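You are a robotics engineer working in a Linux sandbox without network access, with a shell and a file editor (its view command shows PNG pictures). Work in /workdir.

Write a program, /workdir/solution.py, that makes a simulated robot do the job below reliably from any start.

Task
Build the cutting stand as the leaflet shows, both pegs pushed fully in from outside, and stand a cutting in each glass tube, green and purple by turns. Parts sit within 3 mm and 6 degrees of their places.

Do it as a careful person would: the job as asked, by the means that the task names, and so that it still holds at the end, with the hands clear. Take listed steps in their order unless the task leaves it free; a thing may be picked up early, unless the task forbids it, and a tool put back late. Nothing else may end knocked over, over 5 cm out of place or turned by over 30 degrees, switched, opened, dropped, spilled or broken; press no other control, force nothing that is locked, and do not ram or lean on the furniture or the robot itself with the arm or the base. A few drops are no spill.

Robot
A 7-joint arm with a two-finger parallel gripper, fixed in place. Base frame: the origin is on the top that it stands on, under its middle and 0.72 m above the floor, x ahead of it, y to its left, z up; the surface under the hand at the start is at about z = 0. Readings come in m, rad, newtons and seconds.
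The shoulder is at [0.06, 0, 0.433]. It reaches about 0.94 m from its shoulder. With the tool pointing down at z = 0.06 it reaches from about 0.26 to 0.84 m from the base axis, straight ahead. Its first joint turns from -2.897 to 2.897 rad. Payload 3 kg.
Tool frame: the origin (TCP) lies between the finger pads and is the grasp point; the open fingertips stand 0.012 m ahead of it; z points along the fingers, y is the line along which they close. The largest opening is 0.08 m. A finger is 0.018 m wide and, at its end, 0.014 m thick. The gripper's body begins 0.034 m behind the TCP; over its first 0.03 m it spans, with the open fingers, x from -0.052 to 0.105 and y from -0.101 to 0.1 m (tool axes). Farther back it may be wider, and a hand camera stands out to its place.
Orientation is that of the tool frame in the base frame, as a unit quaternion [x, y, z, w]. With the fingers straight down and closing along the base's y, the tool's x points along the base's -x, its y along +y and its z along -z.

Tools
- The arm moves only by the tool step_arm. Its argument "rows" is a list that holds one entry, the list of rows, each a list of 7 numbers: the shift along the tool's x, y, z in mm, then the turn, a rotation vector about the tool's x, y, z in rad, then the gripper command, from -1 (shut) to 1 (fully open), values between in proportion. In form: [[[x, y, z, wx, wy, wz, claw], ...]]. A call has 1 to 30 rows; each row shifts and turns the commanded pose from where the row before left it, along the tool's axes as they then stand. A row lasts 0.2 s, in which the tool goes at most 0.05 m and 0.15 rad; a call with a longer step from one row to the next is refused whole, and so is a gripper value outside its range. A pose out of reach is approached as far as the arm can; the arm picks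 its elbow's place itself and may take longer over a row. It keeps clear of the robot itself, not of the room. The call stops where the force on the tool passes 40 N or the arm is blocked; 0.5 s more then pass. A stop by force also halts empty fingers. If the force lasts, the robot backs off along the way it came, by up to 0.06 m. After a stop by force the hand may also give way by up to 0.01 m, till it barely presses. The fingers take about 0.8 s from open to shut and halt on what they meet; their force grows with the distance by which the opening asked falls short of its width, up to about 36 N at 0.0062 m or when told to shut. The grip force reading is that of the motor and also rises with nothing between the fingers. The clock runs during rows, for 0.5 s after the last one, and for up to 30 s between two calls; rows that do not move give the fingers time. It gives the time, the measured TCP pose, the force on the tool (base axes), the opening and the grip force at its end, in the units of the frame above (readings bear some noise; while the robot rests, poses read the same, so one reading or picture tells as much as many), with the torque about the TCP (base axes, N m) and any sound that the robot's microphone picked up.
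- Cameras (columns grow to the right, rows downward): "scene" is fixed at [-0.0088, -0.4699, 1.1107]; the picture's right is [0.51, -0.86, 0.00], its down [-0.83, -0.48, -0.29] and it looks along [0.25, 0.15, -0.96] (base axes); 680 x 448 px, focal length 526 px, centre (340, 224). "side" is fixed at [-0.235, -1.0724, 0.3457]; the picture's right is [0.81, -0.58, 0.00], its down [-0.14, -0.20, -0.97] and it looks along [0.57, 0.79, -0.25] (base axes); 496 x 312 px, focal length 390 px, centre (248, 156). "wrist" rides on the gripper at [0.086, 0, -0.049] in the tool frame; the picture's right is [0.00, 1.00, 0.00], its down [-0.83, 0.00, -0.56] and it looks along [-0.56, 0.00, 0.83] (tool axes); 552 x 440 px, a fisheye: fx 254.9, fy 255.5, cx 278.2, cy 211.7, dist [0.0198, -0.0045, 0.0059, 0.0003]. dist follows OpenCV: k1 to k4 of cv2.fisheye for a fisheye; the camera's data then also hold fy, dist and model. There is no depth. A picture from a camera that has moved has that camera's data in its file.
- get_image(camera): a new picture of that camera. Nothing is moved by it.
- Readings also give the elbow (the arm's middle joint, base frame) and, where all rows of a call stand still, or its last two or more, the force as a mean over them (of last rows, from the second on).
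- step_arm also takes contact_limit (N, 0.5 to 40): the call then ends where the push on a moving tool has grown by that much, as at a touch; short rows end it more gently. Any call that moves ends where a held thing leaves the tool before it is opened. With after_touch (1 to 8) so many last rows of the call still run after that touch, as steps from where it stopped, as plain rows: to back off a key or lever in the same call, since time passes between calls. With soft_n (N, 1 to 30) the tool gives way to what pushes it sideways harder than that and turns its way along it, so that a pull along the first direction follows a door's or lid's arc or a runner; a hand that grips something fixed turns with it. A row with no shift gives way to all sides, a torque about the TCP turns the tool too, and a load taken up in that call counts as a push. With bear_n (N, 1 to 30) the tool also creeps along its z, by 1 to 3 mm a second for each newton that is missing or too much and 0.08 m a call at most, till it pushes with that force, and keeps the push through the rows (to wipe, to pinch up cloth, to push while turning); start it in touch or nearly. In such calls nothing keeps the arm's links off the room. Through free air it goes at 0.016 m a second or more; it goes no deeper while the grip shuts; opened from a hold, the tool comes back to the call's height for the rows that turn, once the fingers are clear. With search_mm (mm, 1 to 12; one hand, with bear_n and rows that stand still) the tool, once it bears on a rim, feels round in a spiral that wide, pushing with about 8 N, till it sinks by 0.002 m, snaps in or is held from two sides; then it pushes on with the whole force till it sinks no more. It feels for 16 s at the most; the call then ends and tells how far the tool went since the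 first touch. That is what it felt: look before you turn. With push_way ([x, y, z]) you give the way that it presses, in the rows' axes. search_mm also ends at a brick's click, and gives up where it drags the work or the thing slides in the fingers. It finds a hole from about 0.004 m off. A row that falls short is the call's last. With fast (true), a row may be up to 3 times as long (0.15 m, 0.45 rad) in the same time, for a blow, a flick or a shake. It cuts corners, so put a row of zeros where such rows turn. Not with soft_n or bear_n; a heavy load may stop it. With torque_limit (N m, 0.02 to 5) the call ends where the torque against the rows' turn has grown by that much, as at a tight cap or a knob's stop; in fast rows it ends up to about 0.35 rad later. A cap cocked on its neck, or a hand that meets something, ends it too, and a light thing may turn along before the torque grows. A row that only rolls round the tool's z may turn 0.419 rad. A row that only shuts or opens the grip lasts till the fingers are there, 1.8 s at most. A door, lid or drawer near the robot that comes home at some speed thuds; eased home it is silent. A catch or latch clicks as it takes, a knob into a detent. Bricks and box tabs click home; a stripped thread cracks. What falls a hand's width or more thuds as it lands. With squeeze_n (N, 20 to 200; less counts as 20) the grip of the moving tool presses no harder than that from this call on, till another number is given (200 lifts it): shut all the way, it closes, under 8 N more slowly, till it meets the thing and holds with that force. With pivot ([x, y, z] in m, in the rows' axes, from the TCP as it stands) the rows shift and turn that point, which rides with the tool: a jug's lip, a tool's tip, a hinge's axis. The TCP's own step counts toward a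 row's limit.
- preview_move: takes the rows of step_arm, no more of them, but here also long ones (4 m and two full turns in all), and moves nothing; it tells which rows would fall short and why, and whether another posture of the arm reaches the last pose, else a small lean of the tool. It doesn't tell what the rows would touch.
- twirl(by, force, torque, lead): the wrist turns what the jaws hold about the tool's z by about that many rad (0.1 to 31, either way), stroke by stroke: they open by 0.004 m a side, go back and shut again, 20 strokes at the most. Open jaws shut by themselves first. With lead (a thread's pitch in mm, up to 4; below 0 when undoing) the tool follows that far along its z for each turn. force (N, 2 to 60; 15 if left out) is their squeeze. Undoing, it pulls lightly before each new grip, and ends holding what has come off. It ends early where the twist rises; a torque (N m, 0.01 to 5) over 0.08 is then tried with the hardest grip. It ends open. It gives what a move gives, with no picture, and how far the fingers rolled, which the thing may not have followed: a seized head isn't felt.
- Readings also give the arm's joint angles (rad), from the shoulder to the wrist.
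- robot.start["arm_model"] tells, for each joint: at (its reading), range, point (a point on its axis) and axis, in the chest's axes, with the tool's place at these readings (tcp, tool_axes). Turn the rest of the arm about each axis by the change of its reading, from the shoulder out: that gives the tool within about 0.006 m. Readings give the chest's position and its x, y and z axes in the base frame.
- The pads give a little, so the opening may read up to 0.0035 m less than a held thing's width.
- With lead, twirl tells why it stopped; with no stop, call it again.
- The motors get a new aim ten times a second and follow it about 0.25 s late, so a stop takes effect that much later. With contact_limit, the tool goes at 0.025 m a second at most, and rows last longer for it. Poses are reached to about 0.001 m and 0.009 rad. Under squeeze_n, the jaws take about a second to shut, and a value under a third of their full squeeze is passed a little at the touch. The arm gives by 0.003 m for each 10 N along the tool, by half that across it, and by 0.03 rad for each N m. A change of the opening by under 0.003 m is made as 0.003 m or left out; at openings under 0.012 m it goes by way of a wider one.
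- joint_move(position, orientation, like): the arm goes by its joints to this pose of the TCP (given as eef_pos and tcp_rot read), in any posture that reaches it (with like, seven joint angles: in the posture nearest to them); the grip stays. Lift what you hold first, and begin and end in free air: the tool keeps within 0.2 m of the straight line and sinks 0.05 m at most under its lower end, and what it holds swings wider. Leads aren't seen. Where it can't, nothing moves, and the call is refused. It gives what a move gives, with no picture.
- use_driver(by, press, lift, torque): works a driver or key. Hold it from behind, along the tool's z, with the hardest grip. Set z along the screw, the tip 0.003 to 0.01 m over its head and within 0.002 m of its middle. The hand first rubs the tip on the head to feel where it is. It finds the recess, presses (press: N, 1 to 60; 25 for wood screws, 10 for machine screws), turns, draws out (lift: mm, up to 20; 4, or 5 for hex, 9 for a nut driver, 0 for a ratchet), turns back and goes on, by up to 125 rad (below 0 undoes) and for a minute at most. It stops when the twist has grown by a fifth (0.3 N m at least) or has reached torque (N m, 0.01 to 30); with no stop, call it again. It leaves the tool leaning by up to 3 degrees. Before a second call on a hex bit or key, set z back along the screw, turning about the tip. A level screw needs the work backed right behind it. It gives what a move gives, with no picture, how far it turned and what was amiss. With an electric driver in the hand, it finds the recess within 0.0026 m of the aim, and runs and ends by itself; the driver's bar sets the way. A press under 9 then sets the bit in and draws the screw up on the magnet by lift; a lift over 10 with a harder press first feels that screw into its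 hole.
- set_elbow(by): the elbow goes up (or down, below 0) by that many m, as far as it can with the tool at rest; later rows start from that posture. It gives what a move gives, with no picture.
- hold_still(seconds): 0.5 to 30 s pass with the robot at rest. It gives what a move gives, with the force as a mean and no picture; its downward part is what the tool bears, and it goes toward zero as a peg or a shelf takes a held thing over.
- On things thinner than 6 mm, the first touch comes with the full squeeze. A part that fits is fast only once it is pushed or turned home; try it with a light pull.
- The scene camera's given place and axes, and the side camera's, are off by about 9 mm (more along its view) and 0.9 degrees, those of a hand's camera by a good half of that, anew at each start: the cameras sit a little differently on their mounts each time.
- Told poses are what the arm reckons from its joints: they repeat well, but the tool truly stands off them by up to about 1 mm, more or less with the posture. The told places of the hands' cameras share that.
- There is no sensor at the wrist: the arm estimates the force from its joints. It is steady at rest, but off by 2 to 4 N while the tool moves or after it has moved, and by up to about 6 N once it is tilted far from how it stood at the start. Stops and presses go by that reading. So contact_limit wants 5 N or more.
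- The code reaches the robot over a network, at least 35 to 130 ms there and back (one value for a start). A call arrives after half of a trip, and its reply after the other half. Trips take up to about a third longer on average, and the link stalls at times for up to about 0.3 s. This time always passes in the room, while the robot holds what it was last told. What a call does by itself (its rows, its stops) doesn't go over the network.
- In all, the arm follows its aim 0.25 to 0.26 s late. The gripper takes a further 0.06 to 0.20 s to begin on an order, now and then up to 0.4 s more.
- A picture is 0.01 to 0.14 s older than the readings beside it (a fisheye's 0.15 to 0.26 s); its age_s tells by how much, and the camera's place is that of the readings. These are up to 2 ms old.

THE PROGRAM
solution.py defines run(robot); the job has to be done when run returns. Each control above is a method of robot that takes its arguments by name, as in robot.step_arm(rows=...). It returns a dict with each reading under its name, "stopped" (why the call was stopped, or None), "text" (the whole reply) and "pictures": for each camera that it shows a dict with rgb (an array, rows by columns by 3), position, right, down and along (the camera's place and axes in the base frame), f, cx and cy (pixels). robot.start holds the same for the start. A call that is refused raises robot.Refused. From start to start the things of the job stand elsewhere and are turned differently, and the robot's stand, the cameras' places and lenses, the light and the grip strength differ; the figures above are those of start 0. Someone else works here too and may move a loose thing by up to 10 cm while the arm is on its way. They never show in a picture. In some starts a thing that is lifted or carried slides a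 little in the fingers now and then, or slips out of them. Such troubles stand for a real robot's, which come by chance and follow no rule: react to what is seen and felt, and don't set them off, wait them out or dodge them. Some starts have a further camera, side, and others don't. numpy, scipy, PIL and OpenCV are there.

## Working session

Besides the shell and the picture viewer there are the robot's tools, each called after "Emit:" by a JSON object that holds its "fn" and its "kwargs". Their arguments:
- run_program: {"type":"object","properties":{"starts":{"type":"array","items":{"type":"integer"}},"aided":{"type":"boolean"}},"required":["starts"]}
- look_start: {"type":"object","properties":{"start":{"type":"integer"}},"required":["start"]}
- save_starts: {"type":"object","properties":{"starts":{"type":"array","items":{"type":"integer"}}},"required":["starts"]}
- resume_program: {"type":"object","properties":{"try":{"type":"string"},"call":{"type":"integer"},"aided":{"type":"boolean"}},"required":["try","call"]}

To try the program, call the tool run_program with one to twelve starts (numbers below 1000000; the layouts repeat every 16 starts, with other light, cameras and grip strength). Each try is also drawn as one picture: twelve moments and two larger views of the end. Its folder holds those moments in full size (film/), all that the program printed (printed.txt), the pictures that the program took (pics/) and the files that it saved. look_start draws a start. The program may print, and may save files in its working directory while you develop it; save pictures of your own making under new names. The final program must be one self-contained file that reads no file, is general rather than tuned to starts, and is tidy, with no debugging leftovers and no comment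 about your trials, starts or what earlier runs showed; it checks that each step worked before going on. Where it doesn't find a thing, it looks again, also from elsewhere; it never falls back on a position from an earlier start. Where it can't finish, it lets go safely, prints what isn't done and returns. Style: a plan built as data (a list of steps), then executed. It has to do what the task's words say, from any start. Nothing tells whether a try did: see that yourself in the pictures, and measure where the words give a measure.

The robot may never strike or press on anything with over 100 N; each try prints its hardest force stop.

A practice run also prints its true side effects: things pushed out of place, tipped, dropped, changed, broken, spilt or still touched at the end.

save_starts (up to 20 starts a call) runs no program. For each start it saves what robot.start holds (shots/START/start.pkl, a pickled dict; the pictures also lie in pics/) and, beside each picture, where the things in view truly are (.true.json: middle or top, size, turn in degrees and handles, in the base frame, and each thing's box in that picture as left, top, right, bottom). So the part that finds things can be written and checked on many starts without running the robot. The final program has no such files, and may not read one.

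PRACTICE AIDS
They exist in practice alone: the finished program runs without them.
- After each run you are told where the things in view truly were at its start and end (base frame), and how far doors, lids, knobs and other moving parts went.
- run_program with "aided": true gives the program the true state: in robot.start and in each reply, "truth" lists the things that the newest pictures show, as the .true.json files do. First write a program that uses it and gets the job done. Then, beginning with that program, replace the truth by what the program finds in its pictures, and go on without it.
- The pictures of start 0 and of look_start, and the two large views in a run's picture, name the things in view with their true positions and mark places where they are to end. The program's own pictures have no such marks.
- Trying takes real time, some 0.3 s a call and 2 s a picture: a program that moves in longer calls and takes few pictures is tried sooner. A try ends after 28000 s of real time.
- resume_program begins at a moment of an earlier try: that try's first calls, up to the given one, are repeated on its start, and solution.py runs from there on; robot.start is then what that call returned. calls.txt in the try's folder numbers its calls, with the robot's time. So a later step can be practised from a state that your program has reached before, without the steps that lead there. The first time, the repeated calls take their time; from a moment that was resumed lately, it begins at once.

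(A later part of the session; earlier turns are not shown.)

View /workdir/v/ov.png

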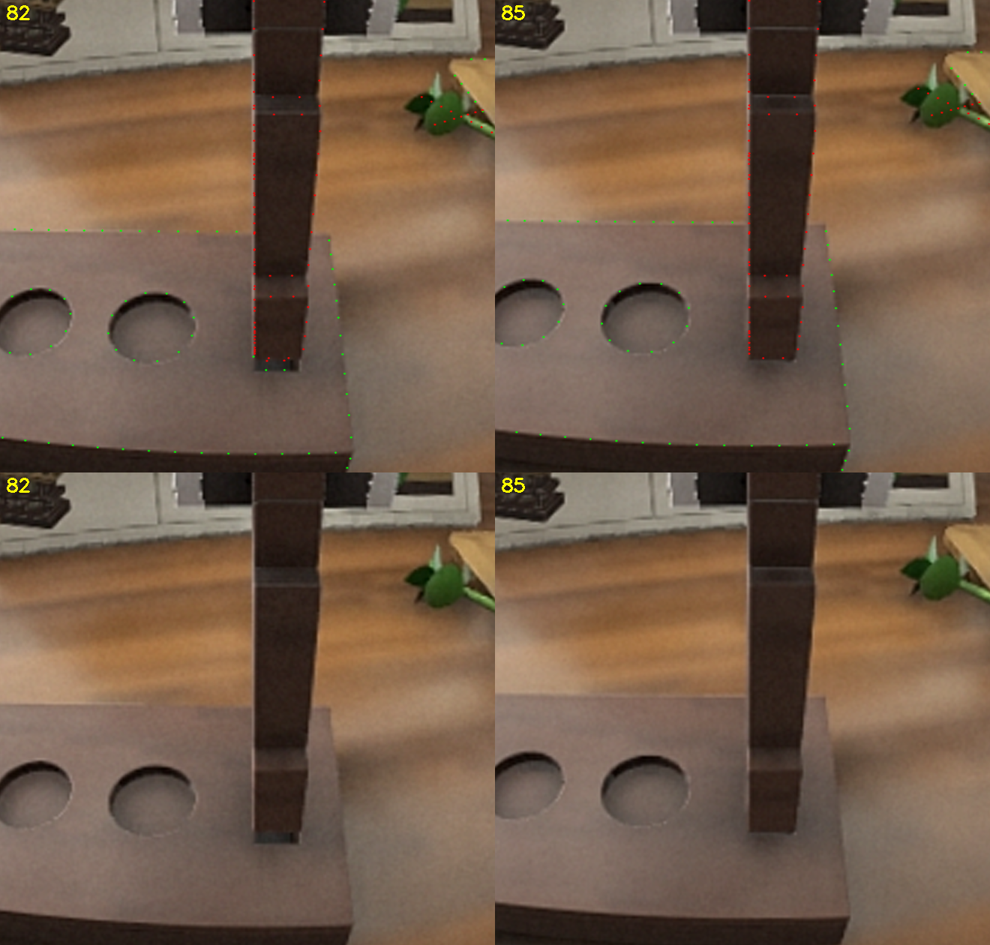

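```bash
cd /workdir && wc -l src/* && cat src/00_head.py src/10_shapes.py
```

```text
   100 src/00_head.py
   301 src/10_shapes.py
   302 src/20_vision.py
   160 src/25_plants.py
   295 src/30_reach.py
   117 src/40_arm.py
   135 src/50_grips.py
   202 src/55_plan.py
   128 src/60_loosen.py
   335 src/70_bench.py
   368 src/75_work.py
   237 src/80_job.py
    71 src/90_run.py
  2751 total
"""Builds the cutting stand, fills it with glass tubes and stands a cutting in each tube."""
import collections
import contextlib
import copy
import functools
import heapq
import itertools

import cv2
import numpy as np
from scipy.optimize import least_squares
from scipy.spatial.transform import Rotation

MM = 1e-3
DEG = np.pi / 180
EX, EY, EZ = np.eye(3)


class Trouble(Exception):
    """A step didn't work out; it may be tried again."""


# ---------------------------------------------------------------- poses (4 x 4, metres)

def unit(v):
    v = np.asarray(v, float)
    return v / np.maximum(np.linalg.norm(v, axis=-1, keepdims=True), 1e-12)


def pose(position=(0, 0, 0), turn=(0, 0, 0)):
    """The pose with this position and this rotation vector; both may be stacks."""
    position, turn = np.broadcast_arrays(np.asarray(position, float), np.asarray(turn, float))
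    T = np.zeros(position.shape[:-1] + (4, 4))
    T[..., :3, :3] = Rotation.from_rotvec(turn.reshape(-1, 3).copy()).as_matrix().reshape(turn.shape + (3,))
    T[..., :3, 3] = position
    T[..., 3, 3] = 1
    return T


def turned(yaw):
    return pose(turn=np.multiply.outer(yaw, EZ))


def spot(x, y, z, yaw=0.0):
    """A pose from mm and degrees."""
    return pose(np.array([x, y, z]) * MM, yaw * DEG * EZ)


def frame(position, z, x):
    """The pose whose z axis is z and whose x axis is as near to x as can be."""
    z = unit(z)
    x = unit(x - z * np.dot(x, z))
    T = np.eye(4)
    T[:3] = np.column_stack([x, np.cross(z, x), z, position])
    return T


def inv(T):
    return np.linalg.inv(T)


def moved(T, shift):
    """The pose T, shifted in the base's axes."""
    T = T.copy()
    T[..., :3, 3] += shift
    return T


def carry(T, points):
    return np.asarray(points) @ T[:3, :3].T + T[:3, 3]


def twist(T):
    """Shift and rotation vector of a pose, as six numbers."""
    return np.concatenate([T[:3, 3], Rotation.from_matrix(T[:3, :3]).as_rotvec()])


def gap(A, B):
    """Distance and angle between two poses."""
    d = twist(inv(A) @ B)
    return np.linalg.norm(d[:3]), np.linalg.norm(d[3:])


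def blend(A, B, share):
    d = twist(inv(A) @ B)
    return A @ pose(np.multiply.outer(share, d[:3]), np.multiply.outer(share, d[3:]))


def heading(angle):
    return np.array([np.cos(angle), np.sin(angle), 0.0])


def yaw_of(T):
    return np.arctan2(T[1, 0], T[0, 0])


def steps(reach, step):
    """Offsets from -reach to reach, the small ones first."""
    count = int(round(reach / step))
    return np.array(sorted(np.arange(-count, count + 1) * step, key=abs))


# ---------------------------------------------------------------- shapes of the things

class Shape:
    """Solid blocks, and the edges that show in a picture. Sizes are given in mm."""

    SAMPLES = np.linspace(-0.4, 0.4, 5)

    def __init__(self, piece=7.0, opaque=True):
        self.piece, self.opaque = piece, opaque
        self.points = np.zeros((0, 5, 3))
        self.outward = np.zeros((0, 3))
        self.blocks, self.bores, self.rods, self.feet = [], [], [], []

    def _add(self, points, outward):
        self.points = np.concatenate([self.points, points * MM])
        self.outward = np.concatenate([self.outward, np.broadcast_to(unit(outward), (len(points), 3))])

    def _shares(self, length, least=1):
        count = max(least, int(round(length / self.piece)))
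        return (np.arange(count)[:, None] + 0.5 + self.SAMPLES) / count

    def line(self, a, b, outward):
        a, b = np.array(a, float), np.array(b, float)
        trim = unit(b - a) * min(1.0, 0.1 * np.linalg.norm(b - a))
        a, b = a + trim, b - trim
        self._add(a + self._shares(np.linalg.norm(b - a))[..., None] * (b - a), outward)
        return self

    def ring(self, centre, radius, radial, axial, axis=2):
        """A circle round an axis; its edge faces outward by these shares of the radius and of the axis."""
        angle = 2 * np.pi * self._shares(2 * np.pi * radius, 12)
        spoke = np.roll(np.stack([0 * angle, np.cos(angle), np.sin(angle)], -1), axis, -1)
        self._add(np.array(centre) + radius * spoke, radial * spoke[:, 2] + axial * np.eye(3)[axis])
        return self

    def oblong(self, centre, half, axis, radial, axial):
        """A rectangle square to an axis."""
        axes = np.eye(3)
        for i, j in itertools.permutations([k for k in range(3) if k != axis]):
            for side in (-1, 1):
                middle = np.array(centre) + side * half[i] * axes[i]
                self.line(middle - half[j] * axes[j], middle + half[j] * axes[j],
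                          radial * side * axes[i] + axial * axes[axis])
        return self

    def solid(self, low, high):
        low, high = np.array(low) * MM, np.array(high) * MM
        self.blocks.append(np.concatenate([(low + high) / 2, (high - low) / 2]))
        return self

    def box(self, low, high, foot=True):
        """A block with its edges; foot tells whether the lower ones are among them."""
        low, high = np.array(low, float), np.array(high, float)
        centre, half = (low + high) / 2, (high - low) / 2
        for side in (1, -1) if foot else (1,):
            self.oblong(centre + side * half[2] * EZ, half, 2, 1, side)
        for sx, sy in itertools.product((-1, 1), repeat=2):
            corner = centre + half * [sx, sy, 0]
            self.line(corner - half[2] * EZ, corner + half[2] * EZ, [sx, sy, 0])
        return self.solid(low, high)

    def bore(self, centre, half, axis, is_round, sides=(-1, 1)):
        """A hole in the last block."""
        centre = np.array(centre, float)
        for side in sides:
            mouth = centre + side * half[axis] * np.eye(3)[axis]
            if is_round:
                self.ring(mouth, half[0], -1, side)
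            else:
                self.oblong(mouth, half, axis, -1, side)
        self.bores.append((len(self.blocks) - 1, centre * MM, np.array(half) * MM, is_round))
        return self

    def rod(self, a, b, radius, facing=(0, 0, 0)):
        """A cylinder, or the quarter of one that faces this way, of which the outlines show."""
        a, b = np.array(a, float), np.array(b, float)
        spine = a + self._shares(np.linalg.norm(b - a))[..., None] * (b - a)
        self.rods.append((spine * MM, unit(b - a), radius * MM, unit(facing)))
        return self

    def cushion(self, centre, half, fillet):
        """A block with rounded edges."""
        centre, core = np.array(centre), np.array(half) - fillet
        for axis, *sides in itertools.product(range(3), (-1, 1), (-1, 1)):
            facing, along = np.roll([0, *sides], axis), np.eye(3)[axis]
            self.rod(centre + core * (facing - along), centre + core * (facing + along), fillet, facing)
        return self.solid(centre - core - 0.7 * fillet, centre + core + 0.7 * fillet)

    def foot(self, radius, fillet):
        """The rounded lower end of a cylinder that stands on the origin."""
        self.feet.append((np.pi * self._shares(np.pi * radius, 8)[..., None], radius * MM, fillet * MM))
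        return self

    def radius(self):
        return max(np.linalg.norm(np.abs(block[:3]) + block[3:]) for block in self.blocks)

    def edges(self, eye):
        """Pieces of edge, five points each, and their outward directions, for an eye at this place."""
        points, outward = [self.points], [self.outward]
        for spine, axis, radius, facing in self.rods:
            away = eye - spine[0, 0]
            away = away - axis * (away @ axis)
            share = min(radius / np.linalg.norm(away), 0.99)
            for side in (-1, 1):
                normal = share * unit(away) + side * np.sqrt(1 - share ** 2) * np.cross(axis, unit(away))
                if (normal - 0.68 * facing) @ facing >= 0:
                    points.append(spine + radius * normal)
                    outward.append(np.tile(normal, (len(spine), 1)))
        for angle, radius, fillet in self.feet:
            side = unit(np.cross(eye, EZ))
            normal = np.cos(angle) * side + np.sin(angle) * np.cross(unit(eye), side)
            points.append((radius - fillet) * unit(normal * [1, 1, 0]) + fillet * (normal + EZ))
            outward.append(normal[:, 2])
        return np.concatenate(points), np.concatenate(outward)

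    def hides(self, eye, points):
        """Which points lie behind the blocks for an eye at this place."""
        hidden = np.zeros(len(points), bool)
        ray = points - eye
        ray[np.abs(ray) < 1e-9] = 1e-9
        for index, block in enumerate(self.blocks):
            a, b = (block[:3] - block[3:] - eye) / ray, (block[:3] + block[3:] - eye) / ray
            near, far = np.minimum(a, b).max(1).clip(0), np.maximum(a, b).min(1).clip(None, 1)
            hit = near < far
            if not hit.any():
                continue
            passage = eye + np.stack([near, far])[..., None] * ray
            for owner, centre, half, is_round in self.bores:
                if owner == index:
                    off = np.abs(passage - centre) / (half + 1e-5)
                    inside = off.max(-1) < 1
                    if is_round:
                        inside &= np.hypot(off[..., 0], off[..., 1]) < 1
                    hit &= ~inside.all(0)
            hidden |= hit
        return hidden


HOLES = np.arange(-2, 3) * 40.0     # mm along the stand
RACK_HOLES = np.arange(-2, 3) * 50.0
END_AT = 118.0
BASE_TOP, CUP_DEPTH = 22.0, 4.0
TENON, LOW_SEAT, TOP_SEAT, END_TOP, PEG_HEIGHT = 18.0, 24.0, 66.0, 101.0, 84.3
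RAIL_THICK = 10.0
TUBE_LENGTH, TUBE_RADIUS = 115.0, 12.4
STEM_LENGTH, STEM_RADIUS, LEAF_AT = 157.0, 2.5, 130.0
SHEET = 8.0                         # the tray and the board are this thick


def base_shape():
    """Origin in the middle of the top, x along it."""
    s = Shape().box([-138, -42, -BASE_TOP], [138, 42, 0], foot=False)
    for x in (-END_AT, END_AT):
        s.bore([x, 0, -10], [6.3, 15.5, 10], 2, False, sides=(1,))
    for x in HOLES:
        s.bore([x, 0, -CUP_DEPTH / 2], [13.5, 13.5, CUP_DEPTH / 2], 2, True, sides=(1,))
    return s


def rail_shape(slot):
    """Origin in the middle of the rail, x along it."""
    half = RAIL_THICK / 2
    s = Shape().box([-138, -28, -half], [138, 28, half])
    for x in (-END_AT, END_AT):
        s.bore([x, 0, 0], [6.3, slot / 2, half], 2, False)
    for x in HOLES:
        s.bore([x, 0, 0], [13, 13, half], 2, True)
    return s


def end_shape():
    """Origin between the shoulders that rest on the base, x through the thickness, z up."""
    s, half = Shape(5.0), 5.9
    profile = [(0, -TENON), (15, -TENON), (15, 0), (26, 0), (26, LOW_SEAT), (20, LOW_SEAT), (20, TOP_SEAT),
               (14, TOP_SEAT), (14, END_TOP - 2.5), (11.6, END_TOP), (0, END_TOP)]
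    for side in (-1, 1):
        corners = np.array([(0, side * y, z) for y, z in profile])
        normals = side * np.cross(unit(np.diff(corners, axis=0)), EX)
        for a, b, normal in zip(corners, corners[1:], normals):
            for face in (-1, 1):
                s.line(a + half * face * EX, b + half * face * EX, normal + face * EX)
        for corner, before, after in zip(corners[1:], normals, normals[1:]):
            s.line(corner - half * EX, corner + half * EX, before + after)
    for width, low, high in ((15, -TENON, 0), (26, 0, LOW_SEAT), (20, LOW_SEAT, TOP_SEAT),
                             (11.6, END_TOP - 2.5, END_TOP), (14, TOP_SEAT, END_TOP - 2.5)):
        s.solid([-half, -width, low], [half, width, high])
    return s.bore([0, 0, PEG_HEIGHT], [half, 4.5, 4.4], 0, False)


def peg_shape():
    """Origin where the shaft leaves the head, x along the shaft."""
    s = Shape(4.0).cushion([-8, 0, 0], [8, 7, 7], 2).rod([1, 0, 0], [20.5, 0, 0], 4.1)
    s.ring([20.5, 0, 0], 4.1, 1, 0, axis=0).ring([24, 0, 0], 2.8, 0.3, 1, axis=0)
    return s.solid([0, -2.8, -2.8], [23.7, 2.8, 2.8])


def tube_shape():
    """Origin in the middle of the bottom, z up."""
    s = Shape(opaque=False).rod([0, 0, 10], [0, 0, TUBE_LENGTH - 5], TUBE_RADIUS).foot(TUBE_RADIUS, 10)
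    s.ring([0, 0, TUBE_LENGTH], 13.5, 1, 1).ring([0, 0, TUBE_LENGTH], 12, -1, 1)
    return s.solid([-TUBE_RADIUS, -TUBE_RADIUS, 0], [TUBE_RADIUS, TUBE_RADIUS, TUBE_LENGTH])


def cutting_shape():
    """Origin at the cut end, z along the stem, y along the wide pair of leaves."""
    s = Shape(opaque=False).solid([-STEM_RADIUS, -STEM_RADIUS, 0], [STEM_RADIUS, STEM_RADIUS, LEAF_AT])
    s.solid([-10, -22, LEAF_AT], [10, 22, LEAF_AT + 12]).solid([-4, -34, LEAF_AT + 5], [4, 34, LEAF_AT + 12])
    return s.solid([-16, -10, LEAF_AT + 13], [16, 10, STEM_LENGTH])


def sheet_shape(half, low, high):
    """A flat sheet with rounded corners."""
    s = Shape(10.0).solid([-half, low, 0], [half, high, SHEET])
    for y, side in ((low, -1), (high, 1)):
        s.line([15 - half, y, SHEET], [half - 15, y, SHEET], [0, side, 1])
        s.line([side * half, low + 15, SHEET], [side * half, high - 15, SHEET], [side, 0, 1])
    return s


def board_shape():
    """Origin on the table under the middle of the tubes' rack, x along it, y towards the cuttings' rack."""
    s = sheet_shape(130, -75, 205).box([-122, 100, SHEET], [122, 130, 58]).box([-122, -20, SHEET], [122, 20, 48])
    for x in RACK_HOLES:
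        s.bore([x, 0, 28], [13.4, 13.4, 20], 2, True, sides=(1,))
    return s


def tray_shape():
    """Origin on the table under the lower rail's place, x along the rails, y away from the ends' holder."""
    s = sheet_shape(140, -134.5, 125.5).box([-30, -110, SHEET], [120, -70.5, 26])
    for x in (-62, 62):
        s.solid([x - 4, -35, SHEET], [x + 4, 122, 14.5])
    return s.solid([-127, -81, SHEET], [-55, -73, 10.5])


LEAFLET_LEAN = pose([0, 0, 0.003], -30 * DEG * EX)


def leaflet_shape():
    """Origin in the middle of the lower edge, z up the page, y behind it, where its prop and foot are."""
    s = Shape(14.0).solid([-210, 0, 0], [210, 170, 297]).oblong([0, 0, 148.5], [210, 0, 148.5], 1, 1, -1)
    s.oblong([101.5, 0, 46], [91, 0, 28], 1, 0, -1)
    for height in (96, 183, 269):
        s.line([-200, 0, height], [200, 0, height], -EY)
    return s


def counter_shape():
    """The kitchen counter with what stands on it, in the board's axes."""
    return Shape(opaque=False).solid([-345, 424, 0], [900, 1200, 185]).solid([-345, 680, 0], [900, 1200, 450])


def mounting_shape():
    """The robot's plate with the pedestal and the pole, and the arm's foot, in the base frame."""
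    s = Shape().solid([-198, -131, 68], [147, 217, 100]).solid([-195, 138, 100], [-131, 202, 1200])
    for x, y in ((110, 45), (85, 85), (45, 110)):
        s.solid([-x, -y, 0], [x, y, 68])
    return s.solid([-102, -96, 100], [90, 96, 190]).solid([-30, -62, 100], [130, 62, 250])


def table_shape():
    return Shape(opaque=False).solid([-2000, -2000, -200], [2000, 2000, 0])


@functools.lru_cache(None)
def hand_shape(opening, camera=True):
    """The fingers, the body with its box, the flange and the camera, in the tool's axes."""
    s, y = Shape(), opening / MM / 2
    for inner, outer, low, high in ((0, 14, -6, 12), (7, 22, -18, -4), (12, 27, -36, -16)):
        s.solid([-9.5, y + inner, low], [9.5, y + outer, high]).solid([-9.5, -y - outer, low], [9.5, -y - inner, high])
    s.solid([-23, -103, -60], [23, 103, -34]).solid([-32, -105, -125], [32, 105, -60])
    s.solid([-53, -18, -84], [-23, 18, -37]).solid([-75, -75, -152], [45, 45, -108])
    return s.solid([68, -17, -88], [110, 17, -38]).solid([28, -7, -102], [80, 7, -68]) if camera else s


class Body:
    """A thing with its pose T: in the base frame, or in the axes of the body that it rides on."""

    def __init__(self, name, shape, T=None, parent=None, kind=None, colour=None):
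        self.name, self.shape, self.kind, self.colour = name, shape, kind or name, colour
        self.T, self.parent = np.eye(4) if T is None else T, parent

    def chain(self):
        """The body itself and all that carry it."""
        return [self] + (self.parent.chain() if self.parent else [])

    def at(self, tool=None):
        """The pose in the base frame; tool, if given, stands for the pose of the hand."""
        if self.name == "hand" and tool is not None:
            return tool
        return self.parent.at(tool) @ self.T if self.parent else self.T

    def ride(self, parent):
        """Stays where it is, but goes with this body from now on."""
        T = self.at()
        self.parent, self.T = parent, inv(parent.at()) @ T if parent else T

    def put(self, T):
        self.T = inv(self.parent.at()) @ T if self.parent else T
```

```bash
cd /workdir && cat src/75_work.py
```

```text
# ---------------------------------------------------------------- handling the parts

PLACED = spread([2, 2, 1.2], [0.25, 0.25, 1])           # the stand, as a close picture may show it
RESTING = spread([3, 3, 1], [0.7, 0.7, 4])              # a loose part, likewise
IN_HAND = spread([0.45, 0.3, 0.45], 0.35)               # a held part, in the tool's axes
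PLAY = {"end": spread([0.4, 0.4, 0.2], [0.3, 0.6, 1]), "rail": spread([0.4, 0.4, 0.2], [0.5, 0.1, 0.15]),
        "peg": spread([2, 0.4, 0.4], [4, 2, 2]), "tube": spread([0.6, 0.6, 0.5], [0.5, 0.5, 1])}
# How things may have moved since the last look: a loose part, the stand, a part in the fingers.
NUDGES = mixes([steps(12, 2), steps(12, 2), 0], [0, 0, steps(8, 2)])
SHOVES = mixes([steps(20, 1), steps(5, 1), 0], [0, 0, steps(1.5, 0.5)])
SLIDES = mixes([steps(6, 1), 0, steps(6, 1)], [0, steps(12, 0.5), 0])
# Pushed along its length, the stand leans on its loose ends before it slides.
LEANS = np.concatenate([shove @ (np.eye(4) + np.multiply.outer(steps(0.08, 0.01), np.outer([1, 0, 0, 0], [0, 0, 1, 0])))
                        for shove in mixes([steps(12, 1), steps(2, 1), 0], [0, 0, steps(0.5, 0.5)])])
# The opening (m) and the squeeze (N) that a grip asks for. A stem is held by its give, as a shut grip would crush it.
CLASPS = collections.defaultdict(lambda: (0.0, 200), tube=(0.0, 25), cutting=(0.002, 200))


class Handler:
    """Takes parts, keeps track of them in the hand and lets them go."""

    def __init__(self, bench):
        self.bench, self.arm, self.base = bench, bench.arm, bench.base
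        self.homes = {}         # where each part on the stand belongs, in the base's axes
        self.part = None        # the part in the hand ...
        self.grip = None        # ... the grip on it ...
        self.anchor = None      # ... and where it should be in the tool's axes
        self.view = None        # the last picture of the stand ...
        self.stand = None       # ... and its pose in it, with its lean
        self.way_out = []       # poses of the tool that lead back to free air
        self.missed = []        # things to be searched for
        self.close_ups = {}     # the last close pictures of the cutting that is to be taken next
        self.origins = {}       # where the things that may be slid aside stood at first
        self.snags = collections.Counter()      # how much oftener taking a part has failed than it was given more room

    def lose(self, body, why, stray=30):
        """Notes that a thing has to be searched for, and gives the trouble that this is."""
        if body is self.part:
            self.part = None
        else:
            self.bench.suspect(body, stray)
        self.homes.pop(body, None)
        self.bench.lose(body)
        self.missed.append(body)
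        return Trouble(f"the {body.name} {why}")

    def holding(self):
        arm = self.arm
        return arm.squeeze > 3 and arm.width > arm.opening + 0.0007 and abs(arm.width + 0.001 - self.grip.width) < 0.0035

    def check_hold(self):
        if self.part and not self.holding():
            raise self.lose(self.part, "slipped out of the fingers")

    def glide(self, corners, touch=12, speed=0.06):
        arrived = self.arm.glide(corners, speed, touch, rest=True)
        self.check_hold()
        return arrived

    def ease(self, corners, touch):
        """Glides, and takes the last bit slowly, as it ends close to something hard."""
        near = blend(corners[-1], corners[-2], min(0.005 / gap(*corners[-2:])[0], 1))
        return self.glide(corners[:-1] + [near], touch) and self.glide(corners[-1:], touch, 0.008)

    def leave(self):
        """Takes the hand back to free air."""
        way, self.way_out = self.way_out, []
        for T in way:
            if not any(self.glide([T], touch) for touch in (10, 20)):
                raise Trouble("the hand is caught")

    # ------------------------------------------------------------ looking

    def recognise(self, part, views):
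        """Measures where a loose part rests, and makes sure that the last of the views shows it there."""
        T, bodies, board = part.at(), self.bench.bodies, self.bench.board
        before = part.T, board.T
        if part.kind == "cutting":
            fit_cutting(part, views, bodies, spread([2, 2, 3], [1.5, 1.5, 10]))
            match = cutting_match(part, views[-1:], bodies)
        elif part.parent is board:      # its rack tells more of a glass tube's place than its own faint edges
            match, _ = track(board, self.bench.levelled(board), PLACED, NUDGES, views, bodies, [(part, part.T, PLAY["tube"])])
            part.T, board.T = inv(self.bench.levelled(board)) @ part.at(), self.bench.levelled(board)
        else:
            upright = inv(pose(T[:3, 3])) @ T
            match, _ = track(part, part.T, in_axes(T, RESTING), inv(upright) @ NUDGES @ upright, views, bodies)
        note("recognise", part.name, match, show(inv(T) @ part.at()))  # dev
        if match.share < 0.5 or match.count < 4:
            part.T, board.T = before
            raise self.lose(part, "isn't where it was", 60)

    def examine(self, part):
        """Measures a loose part closely, from two sides."""
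        views = []
        for _ in range(2):
            views.append(self.bench.look_at(self.bench.outline(part), 0.2, views, steep=0.4, stem=part.at()[:3, 2]))
        self.recognise(part, views)
        self.close_ups = {part: views}

    def measure_held(self, view):
        part, bodies, last = self.part, self.bench.bodies, self.part.T
        if part.kind == "cutting":
            pads = frame(self.grip.T[2, 3] * EZ, EZ, np.cross(self.anchor[1, :3], EZ))
            swivel = 1.5 if view.shows(carry(view.tool @ self.anchor, BARE[:1]), bodies)[0] else 0.1
            for wide in (spread([0.5, 0.4, 2.5], [0.7, swivel, 8]), spread([2, 0.4, 5], [1, 8, 16])):
                part.T = self.anchor
                match = fit_cutting(part, [view], bodies, wide, pads)
                if stem_shows(part, [view], bodies, 1):
                    break
            else:
                part.T = last
        else:
            pieces = len(view.edges(part, bodies))
            if pieces < 8:
                return
            sags = pose(np.outer(np.arange(0, 26, 0.5) * MM, unit(self.arm.T[2, :3] * [-1, 0, -1])))
            for slides in {"peg": [SLIDES], "tube": [sags]}.get(part.kind, [sags, SLIDES]):
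                match, slid = track(part, self.anchor, in_axes(part.T, IN_HAND), inv(part.T) @ slides @ part.T,
                                    [view], bodies, doubt=0.12 + 4 / pieces)
                if slid:
                    self.anchor = part.T
                if match.share > 0.7:
                    break
        note("    held", round(match.share, 2), match.count, show(part.T @ self.grip.T))  # dev

    def measure(self):
        """Looks, and measures the part in the hand and the stand with what is on it. Tells whether the stand showed."""
        view, bench, base = self.arm.look(), self.bench, self.base
        self.check_hold()
        if self.part:
            self.measure_held(view)
        jumps = LEANS if self.part and self.part.kind == "peg" else SHOVES
        riders = [(body, home, PLAY[body.kind]) for body, home in self.homes.items() if body.kind in PLAY]
        before = {body: body.T for body in bench.group(base)}
        match, jumped = track(base, bench.levelled(base), PLACED, jumps, [view], bench.bodies, riders)
        upright = abs(base.T[2, 3] - BASE_TOP * MM) < 0.004 and np.abs(base.T[2, :2]).max() < 1.3 * DEG
        found = match.share > 0.55 and upright
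        if not found:
            for body, T in before.items():
                body.T = T
        self.view, self.stand, (x, y, _, position) = view, base.T, base.T[:3].T
        base.T = frame(position, np.cross(x, y), x)
        note("    stand", round(match.share, 2), match.count, jumped, show(base.T), "lean", round(x @ self.stand[:3, 2] / DEG, 1))  # dev
        return found or match.count < 15

    def find_stand(self):
        """Makes sure that the stand is where it's thought to be, if need be by a look from elsewhere."""
        if not self.measure():
            last, q = self.base.T, self.arm.q
            trouble = self.lose(self.base, "has moved", 100)
            self.tidy_up()
            if self.base not in self.bench.bodies or gap(last, self.base.T)[0] > 0.005 or gap(last, self.base.T)[1] > 2 * DEG:
                raise trouble
            self.bench.go(q)
            self.measure()

    # ------------------------------------------------------------ taking and letting go

    def come(self, q, opening):
        """Takes the empty hand to a posture, and sets its opening."""
        if opening < self.arm.opening:
            self.arm.jaws(opening)
        self.bench.go(q)
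        if opening > self.arm.opening:
            self.arm.jaws(opening)

    def fetch(self, take):
        """Takes a part, unless a last look shows it too far from where the take was planned."""
        arm, part, grip = self.arm, take.part, take.grip
        planned = part.at() @ grip.T
        self.bench.tried.append(planned)
        self.come(take.q, grip.opening)
        views = self.close_ups.pop(part, []) + [arm.look()]
        self.recognise(part, views)
        tool = part.at() @ grip.T
        if part.kind in ("tube", "cutting"):
            tool = moved(planned, carry(part.at(), grip.T[2, 3] * EZ) - carry(planned @ inv(grip.T), grip.T[2, 3] * EZ))
        distance, angle = gap(planned, tool)
        if distance > 0.005 or angle > 6 * DEG:
            self.close_ups = {part: views} if part.kind == "cutting" else {}
            self.bench.tried.pop()
            return
        self.way_out = shifted(tool, take.approach[::-1])
        self.snags[part] += 1
        self.ease(shifted(tool, take.approach + [0 * EZ]), 10)
        if gap(arm.T, tool)[0] > 0.003:
            raise self.lose(part, "couldn't be reached")
        arm.jaws(*CLASPS[part.kind])
        self.grip = grip
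        note("width", arm.width, "squeeze", arm.squeeze, "off", show(inv(tool) @ arm.T))  # dev
        if not self.holding():
            arm.jaws(grip.opening)
            raise self.lose(part, "wasn't caught")
        self.anchor = pinched(part.kind, inv(arm.T) @ part.at(), grip)
        self.part, part.parent, part.T = part, arm.hand, self.anchor
        self.way_out = shifted(arm.aim, take.lift)
        self.leave()
        self.bench.tried.pop()
        self.snags[part] = 0

    def drag(self, body, slide):
        """Slides a large thing over the table."""
        arm, bench, self.grip = self.arm, self.bench, slide.grip
        self.come(slide.q, slide.grip.opening)
        match, _ = track(body, bench.levelled(body), PLACED, NUDGES, [arm.look()], bench.bodies)
        note("drag", body.name, match, show(body.T), show(slide.goal))  # dev
        if match.share < 0.55:
            raise self.lose(body, "has moved", 100)
        tool = bench.levelled(body) @ slide.grip.T
        self.way_out = [moved(tool, 0.06 * EZ)]
        self.glide(self.way_out + [tool], 6)
        arm.jaws(*CLASPS[body.kind])
        note("width", arm.width, "squeeze", arm.squeeze, "off", show(inv(tool) @ arm.T))  # dev
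        if self.holding():
            start = arm.T
            self.glide([slide.goal @ inv(bench.levelled(body)) @ arm.aim], 15)
            body.T = arm.T @ inv(start) @ body.T
        arm.jaws(slide.grip.opening)
        self.way_out = [moved(arm.aim, 0.06 * EZ)]
        self.lose(body, "was slid aside")

    def origin(self, body):
        return self.origins.setdefault(body, self.bench.levelled(body))

    def sweep(self, move):
        """Pushes a cutting aside with the fingertips; if they land on its stem, they roll it along."""
        arm, (above, down, across, up) = self.arm, move.tools
        self.bench.tried.append(down)
        self.come(move.q, 0.0)
        self.way_out = [above]
        self.glide([above, down @ spot(0, 0, 1.5 * move.rolls)], 7)
        stroke = (across - down)[:3, 3]
        note("sweep", move.rolls, show(inv(down) @ arm.T), arm.force)  # dev
        if move.rolls:
            arm.wipe(stroke)
        else:
            self.glide([moved(arm.aim, stroke)], 8)
        note("swept", show(inv(across) @ arm.T), arm.force)  # dev
        arm.look()  # dev
        self.way_out = [moved(arm.aim, (up - across)[:3, 3])]

    def loosen(self, cutting):
        """Gives a cutting that the hand can't get at more room."""
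        board = self.bench.board
        move, T = Loosener(self.bench, cutting).best(self.origin(board))
        self.snags[cutting] = max(self.snags[cutting] - 1, -1)
        if isinstance(move, Slide):
            self.drag(board, move)
        else:
            self.sweep(move)
        cutting.parent, cutting.T, self.close_ups = None, T, {}
        self.lose(cutting, "was moved aside", 40)

    def plan_put(self, seat):
        """How to put the held part at a seat; None if it can't be done with this grip."""
        return Planner(self.bench, self.part).best_put([self.grip._replace(T=inv(self.part.T))], seat)[1]

    def release(self, retreat, parent=None):
        part, self.part = self.part, None
        part.ride(parent)
        self.arm.jaws(self.grip.opening)
        self.way_out = shifted(self.arm.aim, retreat)

    def sink(self, bottom):
        """Lowers the held tube to a height, and feels for the hole wherever it bears on a rim."""
        def short():
            return self.part.at()[2, 3] - bottom

        self.glide([moved(self.arm.aim, -(short() + 0.003) * EZ)], 7)
        stalls = 0
        for _ in range(5):
            before = short()
            note("  short", before / MM)  # dev
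            if before < 0.002 or stalls == 2:
                break
            self.arm.feel(-EZ)
            self.check_hold()
            stalls += before - short() < 0.002
        if short() > 0.024:
            raise Trouble("the tube doesn't go in")

    def park(self):
        """Puts the held part down on the table."""
        part, put = self.part, self.plan_put(Planner(self.bench, self.part).parking())
        if put is None:
            raise Trouble(f"no place to put the {part.name} down")
        self.bench.go(put.q)
        self.check_hold()
        self.measure_held(self.arm.look())
        tool = put.goal @ inv(part.T)
        self.way_out = shifted(tool, put.way)
        if part.kind == "tube":
            self.glide(self.way_out, 7)
            self.sink(put.goal[2, 3])
        else:
            self.ease(self.way_out + [tool], 7)
        self.release(put.retreat)
        self.leave()
        self.lose(part, "was put down")

    def let_go(self):
        """Puts down what is still in the hand, if need be straight below, and takes the hand clear."""
        with contextlib.suppress(*self.arm.mishaps):
            self.leave()
            if self.part:
                self.park()
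        if self.part:
            above = self.arm.aim
            self.arm.glide([moved(above, -above[2, 3] * EZ)], touch=7)
            self.release([])
            self.arm.glide([above], touch=12)

    def tidy_up(self):
        """Takes the hand to free air, and finds what has been lost."""
        self.check_hold()
        self.leave()
        while self.missed:
            self.bench.search(self.missed.pop(0))

    def choose(self, parts, seat):
        """The best take of one of these parts, if any, and whether it leads to the seat or only to a better place."""
        for purpose in ("seat", "parking", "rescue"):
            takes = []
            for part in parts:
                planner = Planner(self.bench, part, grazing=purpose == "rescue" and part.kind == "cutting")
                if part.kind != "cutting":
                    options = skewed_grips(part.kind) if purpose == "rescue" else grips(part.kind)
                elif purpose == "rescue":
                    options = scant_grips(part, planner.room, (0.8 + self.snags[part]) * MM)
                else:
                    options = stem_grips(part)
                takes.append(options and planner.best_take(options, seat if purpose == "seat" else planner.parking()))
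            if any(takes):
                return min(filter(None, takes), key=lambda take: take.cost), purpose == "seat"
        return None, False

    def bring(self, name, seat):
        """Gets a part of this name into the hand, and gives the way to put it at the seat."""
        bench = self.bench
        for _ in range(14):
            self.tidy_up()
            if self.part:
                put = self.plan_put(seat) if self.part.name == name else None
                if put:
                    return put
                self.park()
                continue
            loose = [part for part in bench.parts if part.name == name and part not in self.homes]
            known = [part for part in loose if part in bench.bodies]
            if not known and not bench.search(loose[0]):
                raise Trouble(f"the {name} is nowhere to be seen")
            known = known or loose[:1]
            take, direct = self.choose(known, seat)
            part = take.part if take else known[0]
            note("take", name, direct, take and (round(take.cost, 1), show(take.grip.T)))  # dev
            if part.kind == "cutting" and part not in self.close_ups:
                self.examine(part)
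            elif take:
                self.fetch(take)
                if self.part and not direct:
                    self.park()
            elif part.kind == "cutting":
                self.loosen(part)
            else:
                raise Trouble(f"no way to take the {name}")
        raise Trouble(f"the {name} can't be brought to its place")
```

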